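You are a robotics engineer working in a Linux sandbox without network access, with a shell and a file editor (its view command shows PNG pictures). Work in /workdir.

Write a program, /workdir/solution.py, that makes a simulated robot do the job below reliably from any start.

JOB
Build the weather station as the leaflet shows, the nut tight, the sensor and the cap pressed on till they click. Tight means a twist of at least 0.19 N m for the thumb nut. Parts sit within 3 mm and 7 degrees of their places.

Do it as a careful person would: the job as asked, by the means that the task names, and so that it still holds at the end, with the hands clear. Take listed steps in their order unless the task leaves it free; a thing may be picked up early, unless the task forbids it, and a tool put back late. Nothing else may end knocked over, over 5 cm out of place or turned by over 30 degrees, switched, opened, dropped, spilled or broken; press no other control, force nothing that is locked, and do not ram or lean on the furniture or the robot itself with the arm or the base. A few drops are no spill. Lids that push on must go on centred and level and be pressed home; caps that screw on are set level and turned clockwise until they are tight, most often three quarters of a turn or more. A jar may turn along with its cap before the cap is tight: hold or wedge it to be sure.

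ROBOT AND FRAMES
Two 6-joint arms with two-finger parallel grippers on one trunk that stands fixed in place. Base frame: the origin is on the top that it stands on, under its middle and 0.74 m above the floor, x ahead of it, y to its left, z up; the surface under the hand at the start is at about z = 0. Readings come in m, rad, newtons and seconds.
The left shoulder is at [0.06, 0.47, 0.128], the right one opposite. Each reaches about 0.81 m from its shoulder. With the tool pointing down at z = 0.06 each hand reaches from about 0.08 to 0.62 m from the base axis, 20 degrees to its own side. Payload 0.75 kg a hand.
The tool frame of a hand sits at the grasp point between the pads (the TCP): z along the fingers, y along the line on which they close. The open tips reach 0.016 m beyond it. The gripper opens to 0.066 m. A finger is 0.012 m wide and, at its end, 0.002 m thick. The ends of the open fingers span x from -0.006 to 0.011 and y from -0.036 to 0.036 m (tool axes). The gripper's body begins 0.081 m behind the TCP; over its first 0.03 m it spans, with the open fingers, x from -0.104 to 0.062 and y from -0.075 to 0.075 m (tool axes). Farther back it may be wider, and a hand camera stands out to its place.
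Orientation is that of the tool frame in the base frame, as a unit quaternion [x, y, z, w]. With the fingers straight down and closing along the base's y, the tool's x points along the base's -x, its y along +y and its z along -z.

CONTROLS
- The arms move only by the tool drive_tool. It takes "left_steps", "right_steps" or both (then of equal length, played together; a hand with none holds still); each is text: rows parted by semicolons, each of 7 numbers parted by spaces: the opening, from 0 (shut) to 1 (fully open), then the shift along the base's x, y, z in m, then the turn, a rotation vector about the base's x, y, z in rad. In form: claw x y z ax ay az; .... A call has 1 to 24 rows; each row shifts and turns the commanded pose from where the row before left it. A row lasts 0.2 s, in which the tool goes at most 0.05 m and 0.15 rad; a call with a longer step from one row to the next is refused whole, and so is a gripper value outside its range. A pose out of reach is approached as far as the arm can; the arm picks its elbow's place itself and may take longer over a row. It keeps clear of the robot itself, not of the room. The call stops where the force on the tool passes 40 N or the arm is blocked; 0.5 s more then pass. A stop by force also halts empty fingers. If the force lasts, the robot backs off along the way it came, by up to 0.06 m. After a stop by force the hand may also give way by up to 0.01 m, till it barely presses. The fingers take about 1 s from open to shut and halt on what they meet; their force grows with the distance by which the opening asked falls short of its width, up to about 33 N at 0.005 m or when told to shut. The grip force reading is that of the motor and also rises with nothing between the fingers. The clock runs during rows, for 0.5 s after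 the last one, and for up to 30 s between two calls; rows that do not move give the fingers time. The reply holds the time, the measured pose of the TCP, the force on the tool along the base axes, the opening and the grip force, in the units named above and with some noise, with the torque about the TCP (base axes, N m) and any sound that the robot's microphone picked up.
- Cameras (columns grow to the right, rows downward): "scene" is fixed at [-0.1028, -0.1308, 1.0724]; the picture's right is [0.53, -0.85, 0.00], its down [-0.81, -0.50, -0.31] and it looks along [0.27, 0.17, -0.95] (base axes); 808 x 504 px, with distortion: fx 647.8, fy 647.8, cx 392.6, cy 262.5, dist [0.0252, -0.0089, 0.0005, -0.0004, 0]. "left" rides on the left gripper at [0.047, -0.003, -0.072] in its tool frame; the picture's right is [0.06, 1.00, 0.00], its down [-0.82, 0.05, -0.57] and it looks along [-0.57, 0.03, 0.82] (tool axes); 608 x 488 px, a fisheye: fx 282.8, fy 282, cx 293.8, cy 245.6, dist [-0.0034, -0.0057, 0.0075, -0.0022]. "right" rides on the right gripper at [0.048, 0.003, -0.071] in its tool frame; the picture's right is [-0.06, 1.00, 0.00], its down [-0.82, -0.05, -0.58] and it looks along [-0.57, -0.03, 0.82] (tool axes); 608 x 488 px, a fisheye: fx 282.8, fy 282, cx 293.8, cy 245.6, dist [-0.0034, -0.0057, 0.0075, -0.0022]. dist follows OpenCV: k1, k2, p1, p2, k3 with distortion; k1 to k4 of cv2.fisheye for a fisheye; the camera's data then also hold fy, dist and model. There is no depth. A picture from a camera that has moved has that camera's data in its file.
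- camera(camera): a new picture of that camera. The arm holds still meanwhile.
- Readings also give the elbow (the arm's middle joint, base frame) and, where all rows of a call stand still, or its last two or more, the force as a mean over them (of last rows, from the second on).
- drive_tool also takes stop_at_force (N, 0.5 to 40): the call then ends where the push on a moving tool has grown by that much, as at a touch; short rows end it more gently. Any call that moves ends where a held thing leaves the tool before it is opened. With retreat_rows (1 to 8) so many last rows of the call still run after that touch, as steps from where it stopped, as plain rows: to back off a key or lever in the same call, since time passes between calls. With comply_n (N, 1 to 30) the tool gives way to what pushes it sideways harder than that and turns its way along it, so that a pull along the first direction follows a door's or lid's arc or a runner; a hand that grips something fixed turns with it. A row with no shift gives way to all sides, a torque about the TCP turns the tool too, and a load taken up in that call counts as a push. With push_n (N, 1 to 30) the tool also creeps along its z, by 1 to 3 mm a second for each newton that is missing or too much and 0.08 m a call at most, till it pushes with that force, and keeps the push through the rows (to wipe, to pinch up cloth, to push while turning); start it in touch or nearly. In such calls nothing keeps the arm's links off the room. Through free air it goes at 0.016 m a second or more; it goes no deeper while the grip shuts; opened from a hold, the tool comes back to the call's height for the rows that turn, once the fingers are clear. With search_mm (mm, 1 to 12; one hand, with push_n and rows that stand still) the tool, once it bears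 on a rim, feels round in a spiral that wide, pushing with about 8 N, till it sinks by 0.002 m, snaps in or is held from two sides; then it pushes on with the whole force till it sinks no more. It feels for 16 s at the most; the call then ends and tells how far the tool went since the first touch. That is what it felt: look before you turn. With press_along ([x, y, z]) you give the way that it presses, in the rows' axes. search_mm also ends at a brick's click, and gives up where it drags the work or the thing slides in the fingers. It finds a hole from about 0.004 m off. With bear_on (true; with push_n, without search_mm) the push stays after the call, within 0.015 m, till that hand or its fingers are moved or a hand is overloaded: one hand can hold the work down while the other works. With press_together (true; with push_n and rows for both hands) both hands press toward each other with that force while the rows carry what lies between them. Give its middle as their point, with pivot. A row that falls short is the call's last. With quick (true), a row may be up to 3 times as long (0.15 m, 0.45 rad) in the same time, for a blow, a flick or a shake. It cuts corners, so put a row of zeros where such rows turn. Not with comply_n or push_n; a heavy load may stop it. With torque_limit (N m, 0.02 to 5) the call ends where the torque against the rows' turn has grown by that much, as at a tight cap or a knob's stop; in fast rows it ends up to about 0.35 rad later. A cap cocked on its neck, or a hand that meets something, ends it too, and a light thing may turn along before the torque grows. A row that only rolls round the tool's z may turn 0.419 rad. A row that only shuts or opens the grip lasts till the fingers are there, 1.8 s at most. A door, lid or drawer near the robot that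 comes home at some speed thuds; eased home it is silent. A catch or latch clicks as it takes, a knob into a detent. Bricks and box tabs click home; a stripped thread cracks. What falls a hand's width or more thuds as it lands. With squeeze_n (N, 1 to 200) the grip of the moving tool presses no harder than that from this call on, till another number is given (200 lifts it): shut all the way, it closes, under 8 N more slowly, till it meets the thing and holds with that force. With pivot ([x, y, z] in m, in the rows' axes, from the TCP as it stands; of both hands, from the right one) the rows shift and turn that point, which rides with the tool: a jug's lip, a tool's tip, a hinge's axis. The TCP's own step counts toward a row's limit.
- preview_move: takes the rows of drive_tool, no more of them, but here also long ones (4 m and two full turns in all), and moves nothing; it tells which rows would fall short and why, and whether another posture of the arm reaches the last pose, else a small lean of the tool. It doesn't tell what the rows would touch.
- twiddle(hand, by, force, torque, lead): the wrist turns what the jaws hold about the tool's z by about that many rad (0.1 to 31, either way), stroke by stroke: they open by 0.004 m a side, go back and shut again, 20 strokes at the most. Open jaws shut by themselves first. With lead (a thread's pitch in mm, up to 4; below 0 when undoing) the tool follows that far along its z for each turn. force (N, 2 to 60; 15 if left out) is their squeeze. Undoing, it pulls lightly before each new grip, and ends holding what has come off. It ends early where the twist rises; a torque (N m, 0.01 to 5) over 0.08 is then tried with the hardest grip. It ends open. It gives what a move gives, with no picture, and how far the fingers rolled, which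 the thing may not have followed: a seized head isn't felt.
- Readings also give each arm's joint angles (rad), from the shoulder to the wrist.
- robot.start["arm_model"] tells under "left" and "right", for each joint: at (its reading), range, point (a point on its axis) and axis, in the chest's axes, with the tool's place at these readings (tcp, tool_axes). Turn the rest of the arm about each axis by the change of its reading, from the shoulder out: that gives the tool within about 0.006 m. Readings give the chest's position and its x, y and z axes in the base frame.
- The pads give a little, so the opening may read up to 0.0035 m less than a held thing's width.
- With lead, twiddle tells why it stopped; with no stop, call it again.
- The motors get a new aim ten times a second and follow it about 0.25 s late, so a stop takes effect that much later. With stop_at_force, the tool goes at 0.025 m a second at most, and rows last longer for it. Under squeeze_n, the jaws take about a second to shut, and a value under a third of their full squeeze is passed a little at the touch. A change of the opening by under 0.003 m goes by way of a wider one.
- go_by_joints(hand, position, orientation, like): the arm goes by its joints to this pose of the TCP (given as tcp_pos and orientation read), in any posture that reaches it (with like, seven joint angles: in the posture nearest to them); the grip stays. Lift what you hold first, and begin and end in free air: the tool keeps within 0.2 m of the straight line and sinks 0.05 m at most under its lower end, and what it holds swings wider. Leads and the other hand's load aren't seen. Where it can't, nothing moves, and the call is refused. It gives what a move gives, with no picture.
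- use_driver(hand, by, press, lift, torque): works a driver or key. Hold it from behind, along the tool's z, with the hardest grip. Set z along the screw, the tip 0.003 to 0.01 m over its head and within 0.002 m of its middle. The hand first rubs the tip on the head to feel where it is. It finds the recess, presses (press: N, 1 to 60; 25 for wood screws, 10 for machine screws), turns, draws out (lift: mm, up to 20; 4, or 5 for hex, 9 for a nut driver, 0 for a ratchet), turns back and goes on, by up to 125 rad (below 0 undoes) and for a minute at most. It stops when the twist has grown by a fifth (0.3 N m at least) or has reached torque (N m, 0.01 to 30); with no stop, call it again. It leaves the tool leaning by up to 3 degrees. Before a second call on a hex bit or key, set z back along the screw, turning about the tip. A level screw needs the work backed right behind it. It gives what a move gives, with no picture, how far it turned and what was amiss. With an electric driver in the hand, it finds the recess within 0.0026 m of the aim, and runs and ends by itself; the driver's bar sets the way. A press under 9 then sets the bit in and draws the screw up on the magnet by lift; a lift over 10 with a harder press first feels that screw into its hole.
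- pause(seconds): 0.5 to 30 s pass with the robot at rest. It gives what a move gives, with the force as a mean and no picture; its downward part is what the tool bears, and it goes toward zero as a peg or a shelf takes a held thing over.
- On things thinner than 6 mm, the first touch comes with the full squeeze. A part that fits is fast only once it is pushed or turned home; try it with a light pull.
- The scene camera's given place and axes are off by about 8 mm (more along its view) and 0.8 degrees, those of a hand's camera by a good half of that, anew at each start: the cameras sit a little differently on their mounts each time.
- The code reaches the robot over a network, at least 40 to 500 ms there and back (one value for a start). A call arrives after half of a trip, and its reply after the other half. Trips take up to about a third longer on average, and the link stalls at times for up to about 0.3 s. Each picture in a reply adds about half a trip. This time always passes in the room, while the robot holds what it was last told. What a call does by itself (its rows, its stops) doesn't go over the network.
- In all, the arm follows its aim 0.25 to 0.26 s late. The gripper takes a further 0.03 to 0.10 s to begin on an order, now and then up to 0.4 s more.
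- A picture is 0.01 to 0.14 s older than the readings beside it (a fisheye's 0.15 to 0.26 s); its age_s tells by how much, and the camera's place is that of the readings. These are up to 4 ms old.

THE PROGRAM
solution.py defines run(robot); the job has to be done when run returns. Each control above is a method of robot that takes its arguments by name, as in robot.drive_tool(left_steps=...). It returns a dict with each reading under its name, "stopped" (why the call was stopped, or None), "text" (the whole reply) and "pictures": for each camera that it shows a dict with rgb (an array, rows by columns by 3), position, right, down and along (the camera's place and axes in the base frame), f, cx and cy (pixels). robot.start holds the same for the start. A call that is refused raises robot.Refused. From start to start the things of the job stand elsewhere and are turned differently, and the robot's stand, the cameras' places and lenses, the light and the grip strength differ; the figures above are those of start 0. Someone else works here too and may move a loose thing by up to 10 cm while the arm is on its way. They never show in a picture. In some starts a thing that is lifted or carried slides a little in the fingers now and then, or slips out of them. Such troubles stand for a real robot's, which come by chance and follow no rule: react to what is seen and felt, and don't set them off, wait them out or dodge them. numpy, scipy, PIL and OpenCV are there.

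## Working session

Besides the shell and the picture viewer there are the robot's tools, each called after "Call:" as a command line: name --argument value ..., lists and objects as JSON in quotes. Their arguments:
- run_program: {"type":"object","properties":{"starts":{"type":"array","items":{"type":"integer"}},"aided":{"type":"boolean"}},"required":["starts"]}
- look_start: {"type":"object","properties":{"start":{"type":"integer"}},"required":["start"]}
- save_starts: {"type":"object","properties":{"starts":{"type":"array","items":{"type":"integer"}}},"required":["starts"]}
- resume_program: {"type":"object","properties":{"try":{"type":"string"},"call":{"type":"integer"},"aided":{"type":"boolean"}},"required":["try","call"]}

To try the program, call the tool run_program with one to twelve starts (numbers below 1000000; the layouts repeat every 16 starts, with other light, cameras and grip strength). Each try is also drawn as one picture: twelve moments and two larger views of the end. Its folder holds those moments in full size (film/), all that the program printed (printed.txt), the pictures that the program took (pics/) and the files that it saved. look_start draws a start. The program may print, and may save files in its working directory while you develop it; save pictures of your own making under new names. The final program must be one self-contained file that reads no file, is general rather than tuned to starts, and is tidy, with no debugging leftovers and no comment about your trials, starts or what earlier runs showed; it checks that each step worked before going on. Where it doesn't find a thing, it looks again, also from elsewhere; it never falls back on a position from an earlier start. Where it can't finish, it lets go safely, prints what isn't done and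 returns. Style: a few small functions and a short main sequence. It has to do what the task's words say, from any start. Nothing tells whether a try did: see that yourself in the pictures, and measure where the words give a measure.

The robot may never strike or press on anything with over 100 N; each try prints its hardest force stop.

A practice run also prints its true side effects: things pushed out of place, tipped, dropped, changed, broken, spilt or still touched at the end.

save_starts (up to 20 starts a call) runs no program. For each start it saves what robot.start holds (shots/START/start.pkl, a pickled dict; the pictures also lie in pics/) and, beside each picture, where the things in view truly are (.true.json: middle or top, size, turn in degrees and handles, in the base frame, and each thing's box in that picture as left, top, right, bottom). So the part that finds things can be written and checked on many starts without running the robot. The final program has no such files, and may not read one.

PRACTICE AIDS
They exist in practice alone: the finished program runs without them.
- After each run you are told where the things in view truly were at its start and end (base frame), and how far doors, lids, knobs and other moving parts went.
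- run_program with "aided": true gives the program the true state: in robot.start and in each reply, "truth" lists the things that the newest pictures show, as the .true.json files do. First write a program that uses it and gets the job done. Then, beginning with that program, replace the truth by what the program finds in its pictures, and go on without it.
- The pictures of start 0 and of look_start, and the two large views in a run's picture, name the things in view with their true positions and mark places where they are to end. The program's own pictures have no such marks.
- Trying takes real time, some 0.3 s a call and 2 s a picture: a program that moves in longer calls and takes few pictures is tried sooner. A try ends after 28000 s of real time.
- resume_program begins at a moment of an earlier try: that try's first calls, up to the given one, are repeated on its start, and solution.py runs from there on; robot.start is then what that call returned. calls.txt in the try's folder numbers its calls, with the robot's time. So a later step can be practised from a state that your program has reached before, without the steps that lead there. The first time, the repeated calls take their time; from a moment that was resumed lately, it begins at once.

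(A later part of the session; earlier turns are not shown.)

```bash
cd /workdir && cat src/30_shapes.py src/40_fit.py
```

```text
# ---------------------------------------------------------------- shapes

class Solid:
    """A convex piece of one colour, with points along its edges. Only traced pieces are fitted."""

    def __init__(self, colour, corners, traced=True):
        self.colour, self.traced, self.corners = colour, traced, np.array(corners, float) * MM
        self.middle = self.corners.mean(axis=0)
        self.radius = length(self.corners - self.middle).max()
        hull = ConvexHull(self.corners)
        self.planes, self.bulky = np.unique(hull.equations.round(7), axis=0), hull.volume > 0.1 * MM * hull.area
        rows = []
        for face, k in itertools.product(range(len(hull.simplices)), range(3)):
            other = hull.neighbors[face, k]
            normals = hull.equations[[face, other], :3]
            if face < other and normals[0] @ normals[1] < 0.99999:
                a, b = self.corners[np.delete(hull.simplices[face], k)]
                count = max(1, round(length(b - a) / max(1.2 * MM, self.radius / 25)))
                rows += [(a + (b - a) * (i + 0.5) / count, (b - a) / count, *normals) for i in range(count)]
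        self.edges = np.array(rows)

    def distance(self, points):
        return np.max(points @ self.planes[:, :3].T + self.planes[:, 3], axis=1)

    def outline(self, eye):
        """Points of the outline seen from eye, their outward normals and the edge each stands for."""
        facing = np.einsum("nij,nj->ni", self.edges[:, 2:], eye - self.edges[:, 0])
        points, along, first, second = np.moveaxis(self.edges[facing.prod(axis=1) < 0], 1, 0)
        outward = unit(np.cross(along, points - eye))
        return points, outward * np.sign(np.sum(outward * (points - self.middle), axis=1))[:, None], along

    def entered(self, eye, points):
        """The share of the way from eye to each point at which the ray enters, or infinity."""
        ways, share = points - eye, np.full(len(points), np.inf)
        near = length(np.cross(unit(ways), self.middle - eye)) < self.radius
        if near.any():
            rate = ways[near] @ self.planes[:, :3].T
            cut = -(self.planes[:, :3] @ eye + self.planes[:, 3]) / (rate + 1e-15)
            enter, leave = np.where(rate < 0, cut, 0).max(axis=1), np.where(rate >= 0, cut, np.inf).min(axis=1)
            share[near] = np.where(enter < leave, enter, np.inf)
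        return share


class Body:
    """A thing of a known shape at a pose, and how well it matched the pictures when it was last fitted."""

    def __init__(self, kind, frame, shape=None):
        self.kind, self.pose, self.shape = kind, frame, shape or SHAPES[kind]
        self.radius = max(length(solid.corners).max() for solid in self.shape)
        self.match, self.seen = 0.0, 0

    def corners(self):
        return apply(self.pose, np.vstack([solid.corners for solid in self.shape]))

    def middle(self):
        return apply(self.pose, self.shape[0].middle)

    def balls(self):
        return np.array([[*solid.middle, solid.radius] for solid in self.shape])

    def take_on(self, part, seat):
        """Makes the part, at this pose in the body's own axes, a piece of the body."""
        added = [Solid(solid.colour, apply(seat, solid.corners) / MM, solid.traced) for solid in part.shape]
        self.__init__(self.kind, self.pose, self.shape + added)


def lathe(*rings, sides=48):
    """Corners of a round piece from (radius, height) pairs."""
    return np.array([r * heading(a) + z * Z for r, z in rings for a in np.arange(sides) * 2 * np.pi / sides])


def box(xs, ys, zs, bevel=0.0):
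    corners = np.array(list(itertools.product(xs, ys, zs)), float)
    inward = np.sign(corners.mean(axis=0) - corners) * bevel
    return np.vstack([corners + inward * (1 - axis) for axis in (X, Y, Z)]) if bevel else corners


def spun(corners, vector):
    return corners @ turn(vector).T


def disc(colour, radius, height):
    return Solid(colour, lathe((radius, height), (radius, height + 0.02), sides=16 + int(radius)))


@functools.cache
def finger_shapes(half):
    finger = np.vstack([box((-1.7, 8.5), (0, 2), (15.3,)), box((-26, 23), (6, 28), (-46, -60))]) + [0, half, 0]
    root = box((-26, 23), (half + 6, 78), (-46, -97))
    return [Solid("black", corners * [1, side, 1], False) for corners in (finger, root) for side in (1, -1)]


def fingers(tool, gap):
    return Body("fingers", tool, finger_shapes(round(gap / MM) / 2))


BOWL = spun(lathe(*[(16.2 * np.cos(a), -16.2 * np.sin(a)) for a in np.linspace(0, 1.45, 7)], sides=28), -90 * DEG * X)
BLOCKS = [(-94, 42), (-16, 42), (62, 42)]
LEAFLET_LEAN = 27 * DEG
SHAPES = {
    "foot": [Solid("grey", lathe((48, 2.7), (48, 11), (47, 12), sides=60)), Solid("white", lathe((28, 12), (28, 17.6))),
             Solid("black", box((-7.7, 7.7), (-23.65, -14.15), (17.6, 25))),
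             Solid("metal", lathe((6.4, 17.6), (6.4, 47.5), sides=16)), Solid("metal", lathe((3.9, 47.5), (3.9, 135), sides=16)),
             Solid("metal", lathe((2.9, 135), (2.9, 169), (1, 172), sides=16))],
    "sensor": [Solid("green", box((-7, 7), (-4.4, 4.4), (5.5, 20), 1)), Solid("yellow", box((-4.4, 4.4), (-1.45, 1.45), (0, 5.5)))],
    "louvre": [Solid("white", lathe((28, 0), (28, 8.5), (7, 13))), Solid("white", lathe((6.5, 8), (6.5, 16), sides=16), False),
               disc("hole", 4.2, 16), disc("crease", 28, 8.5)],
    "roof": [Solid("blue", lathe((28, 0), (28, 8.4), (18.8, 16))), disc("hole", 4.2, 16)],
    "nut": [Solid("yellow", lathe((12.7, 4.5), (12.7, 14), sides=32)), Solid("yellow", lathe((8, 0), (8, 4.5), sides=16), False),
            disc("hole", 4.35, 14)],
    "bearing": [Solid("metal", lathe((10.8, 0), (10.8, 7), sides=32)), disc("red", 8.85, 7), disc("metal", 5.5, 7.02)],
    "hub": [Solid("orange", lathe((26, 0), (26, 21))), disc("hole", 3.15, 21),
            *[Solid("hole", spun(box((13.4, 20.6), (-3.6, 3.6), (21, 21.02)), k * 120 * DEG * Z)) for k in range(3)]],
    "cap": [Solid("red", lathe((6.7, 0), (6.7, 21), (1.7, 24), sides=24))],
    "cup": [Solid("black", BOWL + [43.2, 2.2, 0]), Solid("black", box((-6, 6), (-6, 6), (-6.8, 6.7), 0.6)),
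            Solid("black", box((-3.3, 3.3), (-3.3, 3.3), (-21.4, 0), 0.5)), Solid("black", box((0, 29), (-2.5, 2.5), (-2.1, 2.1)))],
    "board": [Solid("wood", box((-120, 120), (-75, 75), (0, 11))), Solid("wood", box((-102, -86), (-43, -33), (11, 19)), False),
              *[Solid("wood", box((x - 9, x + 9), (y - 9, y + 9), (11, 27)), False) for x, y in BLOCKS],
              *[Solid("hole", box((x - 3.7, x + 3.7), (y - 3.7, y + 3.7), (27, 27.02))) for x, y in BLOCKS]],
    "leaflet": [Solid("white", spun(box((-210, 210), (0, 3), (0, 297)), -LEAFLET_LEAN * X)),
                Solid("table", np.vstack([box((-205, 205), (15, 193), (0,)), box((-205, 205), (140, 193), (250,))]), False)],
    "post": [Solid("black", lathe((56, 0), (56, 25), sides=16), False),
             *[Solid("black", lathe((25, z), (25, z + 200), sides=12), False) for z in (0, 200, 400)]],
    "stand": [Solid("black", lathe((110, 0), (110, 12), sides=16), False), Solid("black", box((-200, 0), (-60, 60), (0, 45)), False),
              Solid("black", lathe((72, 0), (72, 70), (55, 150), sides=12), False)],
    "unseen": [Solid("table", box((80, 380), (-60, 180), (0, 172)), False), Solid("table", box((-150, 600), (-550, 550), (0, 35)), False),
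               Solid("table", np.vstack([box((330, 700), (-330, 420), (0,)), box((465, 700), (-330, 420), (265,))]), False)],
}


# ---------------------------------------------------------------- fitting outlines

BRIGHT = np.ones(3) / 3
SHADES = {"white": [BRIGHT, -0.6 * BRIGHT], "metal": [BRIGHT, -BRIGHT], "crease": [BRIGHT, -BRIGHT],
          "black": [-BRIGHT], "grey": [-BRIGHT], "hole": [-BRIGHT],
          "green": [(-1.1, 1, -0.3)], "red": [(1, -1.3, 0)], "orange": [(1, -0.3, -0.9)], "blue": [(-1.2, 0, 1)],
          "yellow": [(0.5, 0.5, -1.1), BRIGHT / 2], "wood": [(0.9, 0.3, -1)]}


def hidden(view, points, bodies, own=None):
    """Which points lie behind another piece, or before one of their own piece's colour."""
    result = np.zeros(len(points), bool)
    for body in bodies:
        into = inverse(body.pose)
        eye, local = apply(into, view.camera[:3, 3]), apply(into, points)
        for solid in body.shape:
            if solid is not own:
                result |= solid.entered(eye, local) < (1e9 if own and solid.colour == own.colour else 1)
    return result


def visible_outline(view, body, bodies):
    """For each traced piece: its visible outline points, their normals, edges, a pixel's size and the edges' pixels."""
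    eye = view.camera[:3, 3]
    for solid in body.shape:
        if solid.traced:
            points, outward, along = solid.outline(apply(inverse(body.pose), eye))
            points, outward, along = apply(body.pose, points), outward @ body.pose[:3, :3].T, along @ body.pose[:3, :3].T
            pixel = length(points - eye) / view.focal
            probe = points + (1.5 * outward + 5 * unit(eye - points)) * pixel[:, None]
            keep = view.shows(view.pixels(points)) & ~hidden(view, probe, bodies + view.hands, solid)
            size = np.minimum(length(np.cross(along, unit(points - eye))) / pixel, 6)
            if keep.any():
                yield solid, points[keep], outward[keep], along[keep], pixel[keep], size[keep]


def edges_across(view, colour, points, outward, along, pixel, reach):
    """Along each point's normal, by half pixels: where the colour ends, in pixels outward, and how sharply, or 0."""
    steps = np.arange(-reach - 1, reach + 1.1, 0.5)
    line = points[:, None] + outward[:, None] * (pixel[:, None] * steps)[..., None]
    colours = np.mean([sample(view.rgb, view.pixels(line + along[:, None] * s)) for s in (-0.3, 0.3)], axis=0)
    colours = cv2.GaussianBlur(colours, (5, 1), 1.1)
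    drop = np.max((colours[:, :-2] - colours[:, 2:]) @ np.transpose(SHADES[colour]), axis=2)
    before, peak, after = drop[:, :-2], drop[:, 1:-1], drop[:, 2:]
    fine = np.clip(0.25 * (before - after) / np.minimum(before - 2 * peak + after, -1e-6), -0.25, 0.25)
    return steps[2:-2] + fine, peak * (peak >= np.maximum(np.maximum(before, after), 0))


def clearness(sharpness):
    return np.clip((sharpness - 2) / 6, 0, 1)


def best_shift(views, body, bodies, spread):
    """The shift of the body that puts most of its outline on edges in each of the views."""
    stride = max(0.8 * MM, spread.max() / 5)
    shifts = np.stack(np.meshgrid(*[np.arange(-n, n + 1) * stride for n in np.ceil(2.5 * spread / stride)]), axis=-1).reshape(-1, 3)
    odds = length(shifts / spread)
    shifts, scores = shifts[odds < 3], -0.02 * len(views) * odds[odds < 3] ** 2
    for view in views:
        votes, total = 0, 20
        for solid, points, outward, along, pixel, size in visible_outline(view, body, bodies):
            reach = int(length(shifts).max() / pixel.min()) + 2
            sharpness = edges_across(view, solid.colour, points, outward, along, pixel, reach)[1]
            worth = clearness(sharpness) + 0.5 * clearness(sharpness / 4)
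            worth = sum(cv2.dilate(worth, np.ones((1, 2 * round(k * stride / pixel.mean()) + 1))) for k in (1, 2)) / 2
            index = np.rint(shifts @ (2 * outward.T / pixel)).astype(int) + 2 * reach
            votes, total = votes + worth[np.arange(len(points)), index] @ size, total + size.sum()
        scores += votes / total
    return shifts[np.argmax(scores)]


def outline_misses(view, body, bodies, reach):
    """Per outline point: its miss in pixels, the edge's clearness, its length and its slopes for a step of the body."""
    rows = [np.zeros((0, 9))]
    for solid, points, outward, along, pixel, size in visible_outline(view, body, bodies):
        span = np.clip(round(reach / pixel.mean()), 2, 25)
        misses, sharpness = edges_across(view, solid.colour, points, outward, along, pixel, span)
        best = np.arange(len(points)), np.argmax(np.sqrt(sharpness) * np.exp(-0.7 * (misses / span) ** 2), axis=1)
        slopes = np.hstack([outward, np.cross(points - body.pose[:3, 3], outward)]) / pixel[:, None]
        rows.append(np.column_stack([misses[best], clearness(sharpness[best]), size, slopes]))
    rows = np.vstack(rows)
    return rows[:, 0], rows[:, 1], rows[:, 2], rows[:, 3:]


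def best_spin(views, body, bodies, span):
    """The body's pose, spun about its z by up to span degrees, that puts most of its outline on edges."""
    def score(frame):
        body.pose = frame
        miss, clear, size = map(np.concatenate, zip(*(outline_misses(view, body, bodies, 1.5 * MM)[:3] for view in views)))
        return size @ (clear / (1 + (miss / 2) ** 2) - 0.4)

    return max([body.pose @ turned(angle * DEG * Z) for angle in range(-span, span + 1, 3)], key=score)


def fit(views, spreads, others=(), reach=None, play=0.5 * MM):
    """Moves bodies till their outlines lie on the pictures' edges, and notes how much of each does.

    spreads gives for each body how far off its pose may be, along and about the base's axes.
    Edges are sought within reach, else by a vote. Each camera but the last may give way by about play.
    """
    bodies = list(spreads)
    priors, cameras = [body.pose for body in bodies], [view.camera for view in views]
    plays = [[play if view is not views[-1] else 1e-6] * 3 for view in views]
    stiffness = np.concatenate([*spreads.values(), *plays]) ** -2.0
    for body in () if reach else bodies:
        body.pose = shifted(body.pose, best_shift(views, body, bodies + list(others), spreads[body][:3]))
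    for span in np.r_[np.geomspace(reach or 2 * MM, 0.8 * MM, 5), 0.6 * MM, 0.6 * MM]:
        strayed = [step_between(prior, body.pose) for prior, body in zip(priors, bodies)]
        strayed += [view.camera[:3, 3] - camera[:3, 3] for camera, view in zip(cameras, views)]
        system, pull = np.diag(stiffness), -stiffness * np.concatenate(strayed)
        for b, body in enumerate(bodies):
            good = body.seen = 0
            for v, view in enumerate(views):
                miss, clear, size, slopes = outline_misses(view, body, bodies + list(others), span)
                scale = max(0.8, 0.5 * span * view.focal / length(body.pose[:3, 3] - view.camera[:3, 3]))
                slopes = np.hstack([slopes, -slopes[:, :3]])
                weighted = slopes.T * (0.3 * clear * size / (1 + (miss / scale) ** 2) ** 2 / scale)
                index = np.r_[6 * b + np.arange(6), 6 * len(bodies) + 3 * v + np.arange(3)]
                system[np.ix_(index, index)] += weighted @ slopes
                pull[index] += weighted @ miss
                good, body.seen = good + np.sum(size * clear * (abs(miss) < 1.2)), body.seen + size.sum()
            body.match = good / max(body.seen, 15)
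        change = np.linalg.solve(system, pull)
        for body, step in zip(bodies, change[:6 * len(bodies)].reshape(-1, 6)):
            body.pose = stepped(body.pose, step)
        for view, step in zip(views, change[6 * len(bodies):].reshape(-1, 3)):
            view.camera = shifted(view.camera, step)
    for view, camera in zip(views, cameras):
        view.camera = camera


def spread(across, up, lean, spin):
    """How far off a pose may be, in mm and degrees."""
    return np.array([across * MM, across * MM, up * MM, lean * DEG, lean * DEG, spin * DEG])
```

```bash
cd /workdir && cat src/42_find.py src/45_space.py src/50_arm.py
```

```text
# ---------------------------------------------------------------- finding things on the table

CELL = 1.6 * MM
TABLE_GRID = np.stack(np.meshgrid(np.arange(-0.18, 0.74, CELL), np.arange(-0.58, 0.58, CELL), indexing="ij"), axis=-1)
PAINT = {"table": (170, 170, 170), "metal": (165, 165, 165), "white": (222, 217, 217), "crease": (222, 217, 217), "grey": (110, 110, 110),
         "black": (40, 40, 40), "hole": (60, 50, 45), "green": (75, 150, 95), "yellow": (205, 170, 80),
         "blue": (70, 120, 205), "red": (195, 65, 65), "orange": (230, 145, 70), "wood": (220, 200, 165)}
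HUES = np.float32([[0.33, 0.33, 0.33], [1.6, -1.6, 0], [0.6, 0.6, -1.2]])
UPRIGHT, ON_FACE, ON_SIDE, UPSIDE_DOWN = (turn(np.array(v) * DEG) for v in ([0, 0, 0], [90, 0, 0], [0, 90, 0], [180, 0, 0]))


def rests(axes, yaws=(0,)):
    return [turn(yaw * DEG * Z) @ axes for yaw in yaws]


ALL_ROUND = range(0, 360, 30)
RESTS = {"board": rests(UPRIGHT, range(-108, -71, 3)),
         "foot": rests(UPRIGHT, range(0, 360, 20)),
         "louvre": rests(UPRIGHT),
         "roof": rests(UPRIGHT),
         "hub": rests(UPRIGHT, range(0, 120, 20)),
         "cup": rests(turn(-10.5 * DEG * Y) @ ON_FACE, range(0, 360, 12)),
         "bearing": rests(UPRIGHT),
         "nut": rests(UPRIGHT),
         "cap": rests(UPRIGHT) + rests(ON_FACE, ALL_ROUND),
         "sensor": rests(UPRIGHT, range(0, 180, 30)) + rests(ON_FACE, ALL_ROUND)}
PARTS = {"foot": 1, "louvre": 4, "roof": 1, "hub": 1, "cup": 3, "bearing": 1, "nut": 1, "cap": 1, "sensor": 1}
TALL = ("post", "stand", "leaflet")
BOARD_TOP = 11 * MM


def in_hues(image):
    return cv2.GaussianBlur((np.float32(image) - np.float32(PAINT["table"])) @ HUES.T, (0, 0), 0.7)


def table_maps(views, things):
    """The table seen from above, made of the three best views of each place: their median, and the darkest, without glints."""
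    layers = np.full((3, *TABLE_GRID.shape[:2], 3), PAINT["table"], np.uint8)
    worths, size = np.zeros(layers.shape[:3], np.float32), TABLE_GRID.shape[1::-1]
    coarse = cv2.resize(TABLE_GRID, (size[0] // 5, size[1] // 5))
    coarse = np.dstack([coarse, 13 * MM + BOARD_TOP * on_board(coarse, things, 12 * MM)])
    for view in views:
        pixels, ways = cv2.resize(np.float32(view.pixels(coarse)), size), view.camera[:3, 3] - coarse
        seen = sample(view.open_area([thing for thing in things if thing.kind in TALL], 4), pixels)
        worth, colours = cv2.resize(np.float32(ways[..., 2] / length(ways) ** 1.5), size) * seen, sample(view.rgb, pixels)
        ground = np.median(colours[worth >= 0.5 * worth.max()][::9], axis=0)
        colours = cv2.transform(colours, np.diag(PAINT["table"] / np.maximum(ground, 30)))
        cells = np.nonzero(worth > worths.min(axis=0))
        slot = worths[:, *cells].argmin(axis=0)
        layers[slot, *cells], worths[slot, *cells] = colours[cells], worth[cells]
    best = np.take_along_axis(layers, worths.argmax(axis=0)[None, ..., None], axis=0)
    layers = np.float32(np.sort(np.where((worths > 0.6 * worths.max(axis=0))[..., None], layers, best), axis=0))
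    wood = on_board(TABLE_GRID, things)
    if wood.any():
        layers[:, wood] *= PAINT["table"] / np.median(layers[1, wood], axis=0)
    return [in_hues(layers[1]), in_hues(layers[0])]


def on_board(points, things, margin=0.0):
    result = np.zeros(points.shape[:-1], bool)
    for board in of_kind(things, "board"):
        result |= np.all(abs((points[..., :2] - board.pose[:2, 3]) @ board.pose[:2, :2]) < np.array([0.12, 0.075]) + margin, axis=-1)
    return result


def of_kind(things, *kinds):
    return [thing for thing in things if thing.kind in kinds]


def top_view(body):
    """How the body looks in the table's map, and the cell of its origin in that picture."""
    corners = body.corners()[:, :2] / CELL
    rim = 4 + 0.04 * body.radius / CELL
    low, high = np.floor(corners.min(axis=0) - rim).astype(int), np.ceil(corners.max(axis=0) + rim).astype(int)
    image = np.full((*(high - low) * 4, 3), PAINT["table"], np.uint8)
    for solid in sorted(body.shape, key=lambda solid: apply(body.pose, solid.corners)[:, 2].max()):
        points = (apply(body.pose, solid.corners)[:, :2] / CELL - low) * 4 + 1.5
        cv2.fillConvexPoly(image, cv2.convexHull(points[:, ::-1].round().astype(np.int32)), PAINT[solid.colour])
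    return in_hues(cv2.resize(image, None, fx=0.25, fy=0.25, interpolation=cv2.INTER_AREA)), -low


def likely_poses(chart, kind, count):
    """Poses at which the map looks like a thing of this kind, each with its score."""
    for axes in RESTS[kind]:
        template, origin = top_view(Body(kind, pose(axes=axes)))
        size, evened = template.shape[1::-1], 0.3 if kind == "board" else 0.9
        template -= evened * template.mean(axis=(0, 1))
        mean, square = (cv2.blur(image, size, anchor=(0, 0)) for image in (chart, chart * chart))
        power, chart_power = np.mean(template ** 2) * 3, (square - evened * (2 - evened) * mean * mean) @ np.ones(3, np.float32)
        score = cv2.matchTemplate(chart, template, cv2.TM_CCORR) / np.prod(size)
        score /= np.sqrt(power * (chart_power + 0.25 * power))[:len(score), :score.shape[1]]
        for _ in range(count):
            _, best, _, cell = cv2.minMaxLoc(score)
            cv2.circle(score, cell, min(size) // 2, 0, -1)
            yield best, pose([*TABLE_GRID[tuple(origin + cell[::-1])], 0], axes)


def best_views(views, body, things, count):
    middle = body.middle()
    clear = [view for view in views if view.shows(view.pixels(middle), 12) and not hidden(view, middle[None], view.hands + things)[0]]
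    return sorted(clear, key=lambda view: length(view.camera[:3, 3] - middle) - 0.5 * view.camera[2, 3])[:count]


def resting(kind, frame, things):
    """A thing of this kind at this place, set down on the table or the board."""
    body = Body(kind, frame)
    return Body(kind, shifted(frame, (BOARD_TOP * on_board(body.middle(), things) - body.corners()[:, 2].min()) * Z))


def clashes(body, things):
    return any(length((thing.middle() - body.middle())[:2]) < 0.7 * max(thing.shape[0].radius, body.shape[0].radius)
               for thing in things if thing.kind == body.kind or thing.kind not in TALL + ("board",))


def find(views, charts, kind, count, things):
    """Up to count more things of this kind: the likeliest places in the maps are tried till outlines fit."""
    peaks = sorted((peak for chart in charts for peak in likely_poses(chart, kind, PARTS.get(kind, 1) + 3)), key=lambda peak: -peak[0])
    found, tried = [], []
    for score, frame in peaks:
        body = resting(kind, frame, things)
        if len(found) < count and len(tried) < 30 and not clashes(body, things + found):
            near = [thing for thing in things if length(thing.middle() - body.middle()) < 0.15]
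            flat = kind in ("board", "foot")
            fit(best_views(views, body, near, 8 if flat else 5), {body: spread(6, 5, 0.5 if flat else 12, 15)}, near,
                reach=(14 if kind == "board" else 7) * MM, play=0.3 * MM)
            tried.append(body)
            body.score, body.rank = score, len(tried)
            if body.match > 0.75:
                found.append(body)
    for body in sorted(tried, key=lambda body: -body.match):
        if len(found) < count and body.match > 0.55 and not clashes(body, things + found):
            found.append(body)
    return found


def find_leaflet(points):
    """The leaflet is the sloping plane that most points over the table lie on."""
    points = points[(abs(points[:, 2] - 0.16) < 0.12) & (length(points[:, :2] - [0.45, 0]) < 0.5)]
    normals = np.array([turn(yaw * DEG * Z) @ turn(-LEAFLET_LEAN * X) @ -Y for yaw in range(-180, 180, 2)])
    counts = np.array([np.histogram(points @ normal, 100, (-1, 1))[0] for normal in normals])
    best, depth = np.unravel_index(counts.argmax(), counts.shape)
    guess = np.array([*-normals[best, :2], 0.02 * depth - 0.99]) / normals[best, 2]
    slopes, lying = plane_through(points, np.geomspace(0.04, 0.005, 6), guess)
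    axes = turn((bearing_of(slopes) - np.pi / 2) * Z)
    middle = np.quantile(points[lying] @ axes[:, 0], [0.002, 0.998]).mean()
    return Body("leaflet", pose(axes @ [middle, -slopes[2] / length(slopes[:2]), 0], axes))


# ---------------------------------------------------------------- free space

ROOMY = 25 * MM
PALM = np.array([[52, 0, -80, 16], [32, 0, -87, 13], [-12, 0, -118, 33], [-52, 0, -126, 17], [0, 0, -158, 43], [0, 0, -200, 43],
                 *[[x, y, -94, 20] for x in (-11, 7) for y in (-28, 0, 28)],
                 *[[x, y, -88, 22] for x in (-11, 7) for y in (-61, 61)],
                 *[[x, y, z, 19] for x, z in ((-77, -120), (-97, -111)) for y in (-10, 10)]]) * MM
FINGER = np.array([[0.3, 1.8, 13, 2.4], [6.5, 1.8, 13, 2.4], [-1.5, 4, 5, 4.3], [6.7, 4, 5, 4.3], [-4.5, 7, -7, 6.5], [7.7, 7, -7, 6.5],
                   [-8, 11, -22, 9.5], [9, 11, -22, 9.5], [-13, 17, -44, 15], [10, 17, -44, 15], [-2, 17, -66, 19]]) * MM


def hand_balls(gap):
    """Balls (x, y, z, radius) that fill the hand, in the tool's axes."""
    finger = FINGER + [0, gap / 2, 0, 0]
    return np.vstack([finger, finger * [1, -1, 1, 1], PALM])


def placed(frame, balls):
    return np.column_stack([apply(frame, balls[:, :3]), balls[:, 3]])


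def rod(start, end, radii):
    return np.column_stack([np.linspace(start, end, len(radii)), np.array(radii) * MM])


def link_balls(hand, q):
    root, _, elbow, wrist, _, _ = chain(hand, q)[1]
    return np.vstack([rod(root, elbow, [75, 55, 45, 45, 50, 60]), rod(elbow, wrist, [60, 58, 50, 35, 35, 42, 45, 45])[1:-1]])


def ball_gap(first, second):
    return (cdist(first[:, :3], second[:, :3]) - first[:, 3:] - second[:, 3]).min(initial=ROOMY)


def body_gaps(balls, bodies):
    """The distance of each ball from the table and the bodies, up to ROOMY."""
    gaps = np.minimum(ROOMY, balls[:, 2] - balls[:, 3])
    apart = cdist([body.pose[:3, 3] for body in bodies], balls[:, :3]) - balls[:, 3]
    for body, distances in zip(bodies, apart):
        near = distances < body.radius + ROOMY
        if near.any():
            local = (balls[near, :3] - body.pose[:3, 3]) @ body.pose[:3, :3]
            least = np.min([solid.distance(local) for solid in body.shape if solid.bulky], axis=0)
            gaps[near] = np.minimum(gaps[near], least - balls[near, 3])
    return gaps


def between(start, end, stride=0.05):
    return np.linspace(start, end, int(length((end - start) * [1, 1, 0.8, 0.5, 0.5, 0.3]) / stride) + 2)[1:]


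def find_way(room, start, end):
    """Joint angles to pass on a way from start to end; room(q) tells how much room the arm has at q."""
    ends = [(q, room(q)) for q in (start, end)]

    def free(way, wanted):
        return all(room(q) > min(wanted, *(have + 0.04 * length(q - at) - 3 * MM for at, have in ends)) for q in way)

    if free(between(start, end), 0.9 * ROOMY):
        return [end]
    dice, trees = np.random.default_rng(0), ([[start]], [[end]])
    for boldness in np.linspace(0, 1, 200):
        via = start + (end - start) * np.clip(dice.uniform(-0.3, 1.3), 0, 1)
        via = np.clip(via + dice.normal([0, -0.6, -0.2, 0, 0, 0], [1, 0.7, 1, 1, 1, 1]) * (0.25 + 0.6 * boldness), *JOINT_RANGE)
        wanted, reached = (0.9 - 0.5 * boldness) * ROOMY, []
        for tree in trees if free([via], wanted) else ():
            nearest = sorted(tree, key=lambda way: length(way[-1] - via) + 0.5 * len(way))[:2]
            way = next((way for way in nearest if free(between(way[-1], via), wanted)), None)
            if way:
                tree.append(way + [via])
                reached.append(way)
        if len(reached) == 2:
            return reached[0][1:] + [via] + reached[1][::-1]
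    return None


# ---------------------------------------------------------------- driving an arm

OPEN = 66 * MM
STILL = np.zeros(6)


def pointing(yaw, tilt=0.0, roll=0.0):
    """The axes of a tool that points down, then leans by tilt toward the heading yaw."""
    return turn(yaw * Z) @ turn((np.pi - tilt) * Y) @ turn(roll * Z)


class Arm:
    """One arm. Its joints sag and stick, so it keeps count of its command and aims beyond its goals."""
    SAG = np.array([0, 2.75, 2.35, 10, 5, 0]) * 1e-3
    STICK = np.array([2.0, 2.8, 6.8, 2.3, 3.0, 2.0]) * 1e-3
    STICK_UNDER_WEIGHT = np.array([0, 1.55, 0, 0, 0, 0]) * 1e-3
    SOFTNESS = np.array([7, 7.0, 6.0, 22, 12, 15]) * 1e-3

    def __init__(self, robot, hand, things):
        self.robot, self.hand, self.things = robot, hand, things
        self.model = ArmModel(hand)
        self.other = self.held = self.grip = None
        self.opening, self.trim, self.heard = OPEN, np.zeros(6), ""
        self.note(robot.start)
        self.aim = self.felt_aim
        self.stated_mount = inverse(chain(hand, self.q)[0]) @ stated_camera(robot.start["pictures"][hand])

    def note(self, reply):
        read = pose(reply[f"{self.hand}_tcp_pos"], Rotation.from_quat(reply[f"{self.hand}_orientation"]).as_matrix())
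        self.stand_at(joints_for(self.hand, read))
        self.gap, self.force = reply[f"{self.hand}_finger_gap"], np.array(reply[f"{self.hand}_wrist_force"])
        _, points, axes = chain(self.hand, self.q)
        torques = np.cross(axes, points[3] - points) @ self.force + axes @ reply[f"{self.hand}_ft_torque"]
        self.twist = -torques[5]  #dev
        self.heard += reply.get("heard") or ""
        self.felt_aim = chain(self.hand, self.beyond(self.q, 0) - self.trim - self.SOFTNESS * torques)[0]

    def stand_at(self, q):
        self.q, self.tool = q, self.model.tool(q)
        if self.held:
            self.held.pose = self.tool @ self.grip

    def beyond(self, q, senses):
        """The joint angles to ask for so that joints turning in these senses come to rest at q."""
        weight = weight_torques(*chain(self.hand, q))
        return q + self.trim - self.SAG * weight + senses * (self.STICK + self.STICK_UNDER_WEIGHT * abs(weight))

    def drive(self, steps, **options):
        """Plays these rows. A stop or a push changes the command, which is then read from the force."""
        rows = [" ".join(f"{value:.6f}" for value in (self.opening / OPEN, *step)) for step in steps]
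        self.aim = functools.reduce(stepped, steps, self.aim)
        for first in range(0, len(rows), 24):
            reply = self.robot.drive_tool(**{f"{self.hand}_steps": ";".join(rows[first:first + 24])}, **options)
            self.note(reply)
            self.other.note(reply)
            if reply["stopped"]:
                break
        if reply["stopped"] or "push_n" in options or "out of reach" in reply["text"]:
            self.aim, self.other.aim = self.felt_aim, self.other.felt_aim
        return reply

    def open_to(self, opening):
        self.opening = min(opening, OPEN)
        self.drive([STILL, STILL])

    def follow(self, way, pace=45 * MM, free=True):
        """Passes these joint angles and slackens the command, lest the joints creep on. Free ways trim the aim."""
        senses = np.tanh(np.diff([self.q, *way], axis=0) / 0.002)
        aims, steps = [joints_for(self.hand, self.aim), *map(self.beyond, way, senses)], []
        for start, end in zip(aims, aims[1:]):
            for count in itertools.count(2):
                tools = [chain(self.hand, q)[0] for q in np.linspace(start, end, count)]
                part = np.array([step_between(a, b) for a, b in zip(tools, tools[1:])])
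                if length(part[:, :3]).max() < pace and length(part[:, 3:]).max() < 3 * pace:
                    steps += list(part)
                    break
        slacken = step_between(tools[-1], chain(self.hand, self.beyond(way[-1], 0))[0])
        reply = self.drive(steps + [STILL, STILL, slacken])
        if free and reply["stopped"]:
            raise Trouble(f"the {self.hand} arm was stopped: {reply['stopped']}")
        self.trim = np.clip(self.trim + 0.5 * free * abs(senses[-1]) * (way[-1] - self.q), -0.018, 0.018)
        return reply

    def slide(self, *tools, pace=10 * MM, free=True):
        """Goes to these poses in straight lines."""
        way = []
        for start, end in zip((self.tool, *tools), tools):
            step = step_between(start, end)
            shares = np.linspace(0, 1, int(length(step[:3]) / (16 * MM) + length(step[3:]) / 0.2) + 2)[1:]
            way += [self.model.joints(stepped(start, share * step)) for share in shares]
        if abs(np.diff([self.q, *way], axis=0)).max() > 0.8:
            raise Trouble(f"the {self.hand} arm cannot follow a straight line there")
        return self.follow(way, pace, free)

    def settle(self, tool, across, up, point=np.zeros(3)):
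        """Corrects till this point of the tool is where the pose puts it, with as few of the coarse joints as will do."""
        allowed = np.array([across, across, up, *[1.2 * DEG] * 3])
        for _ in range(8):
            miss = step_between(self.tool @ pose(point), tool @ pose(point)) / allowed
            say("settle", (miss * allowed)[:3] / MM, (miss * allowed)[3:] / DEG)  #dev
            if max(length(miss[:2]), *abs(miss[2:])) < 1:
                break
            _, points, axes = chain(self.hand, self.q)
            slopes = np.hstack([np.cross(axes, apply(self.tool, point) - points), axes]) / allowed
            for coarse in ((0, 0, 0), (0, 0, 1), (1, 0, 0), (0, 1, 0), (0, 1, 1), (1, 1, 1)):
                change = np.linalg.lstsq(slopes.T * [*coarse, 1, 1, 1], miss)[0]
                if length(miss - change @ slopes) < 0.7:
                    break
            self.follow([self.q + change])

    def pressing(self, force):
        """The joint angles to make for so that the fingertips, held where they are, press down with this force."""
        _, points, axes = chain(self.hand, self.q)
        return self.q - force * self.SOFTNESS * np.cross(axes, apply(self.tool, PAD) - points)[:, 2]

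    def press(self, force):
        return self.follow([self.pressing(force)], 10 * MM, free=False)

    def roll_to(self, angle, stride=0.38, **options):
        count = int(abs(angle - self.q[5]) / stride) + 1
        return self.drive([np.r_[0, 0, 0, self.aim[:3, 2] * (angle - self.q[5]) / count]] * count, **options)

    def balls(self, q=None, gap=None):
        """The balls that fill the hand with what it holds, and those of the links."""
        q = self.q if q is None else q
        balls = hand_balls(self.gap if gap is None else gap)
        if self.held:
            balls = np.vstack([balls, placed(self.grip, self.held.balls())])
        return placed(self.model.tool(q), balls), link_balls(self.hand, q)

    def room(self, q, others=np.zeros((0, 4))):
        """How far the arm is at these joint angles from the things, itself and the other balls."""
        hand, links = self.balls(q)
        whole = np.vstack([hand, links[3:]])
        return min(body_gaps(whole, [thing for thing in self.things if thing is not self.held]).min(),
                   ball_gap(hand, links[:8]), ball_gap(whole, others))

    def strain(self, tool, gap, bodies):
        """How awkward a pose is among these bodies: 0 with room all round, infinite if it cannot be taken."""
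        if slack(joints_for(self.hand, tool)) < -0.2:
            return np.inf
        q = self.model.joints(tool, 2)
        if slack(q) < 0:
            return np.inf
        hand, links = placed(tool, hand_balls(gap)), link_balls(self.hand, q)
        whole = np.vstack([hand, links[3:]])
        gaps, far = body_gaps(whole, bodies), np.minimum(abs((whole[:, :3] - tool[:3, 3]) @ tool[:3, 2] - 13 * MM), 0.1)
        if np.any(gaps < 0.06 * far - 1.5 * MM) or ball_gap(hand, links[:8]) < 5 * MM:
            return np.inf
        return np.sum(np.maximum(1 - gaps / (3 * MM + 0.2 * far), 0) ** 2) + 2 * max(1 - slack(q) / 0.35, 0) ** 2

    def way_to(self, q, others):
        return find_way(lambda at: self.room(at, others), self.q, q)

    def travel(self, tool):
        """Goes to this pose by a free way; the other arm steps aside if it has to."""
        q = self.model.joints(tool)
        others = np.vstack(self.other.balls())
        way = self.way_to(q, others) if ball_gap(np.vstack(self.balls(q)), others) > 10 * MM else None
        if way is None and not self.other.held:
            self.other.withdraw()
            way = self.way_to(q, np.vstack(self.other.balls()))
        if way is None or slack(q) < -0.1:
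            raise Trouble(f"the {self.hand} arm finds no free way")
        self.trim /= 2
        self.follow(way)

    def withdraw(self):
        """Goes back to the arm's own side."""
        way = self.way_to(self.model.joints(survey_pose(self.hand, *REST)), np.vstack(self.other.balls()))
        if way is None:
            raise Trouble(f"the {self.hand} arm finds no way back")
        self.follow(way)

    def sweep(self, tools):
        """The balls that fill the arm at these poses."""
        return np.vstack([balls for tool in tools for balls in self.balls(self.model.joints(tool), OPEN)])

    def claim(self, tools):
        """Has the other arm keep clear of these poses."""
        if ball_gap(self.sweep(tools), np.vstack(self.other.balls())) < 15 * MM:
            self.other.withdraw()

    def look(self):
        picture = self.robot.camera(camera=self.hand)["pictures"][self.hand]
        self.stand_at(joints_for(self.hand, stated_camera(picture) @ inverse(self.stated_mount)))
        view = View(picture, self.model, self.q, self.gap)
        view.hands.append(fingers(self.other.tool, self.other.gap))
        view.n = self.robot.n  #dev
        return view


def stated_camera(picture):
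    axes = Rotation.from_matrix(np.transpose([picture["right"], picture["down"], picture["along"]]))
    return pose(picture["position"], axes.as_matrix())


def slack(q):
    """How far the joints are from the ends of their ranges."""
    return min((q - JOINT_RANGE[0]).min(), (JOINT_RANGE[1] - q).min())
```

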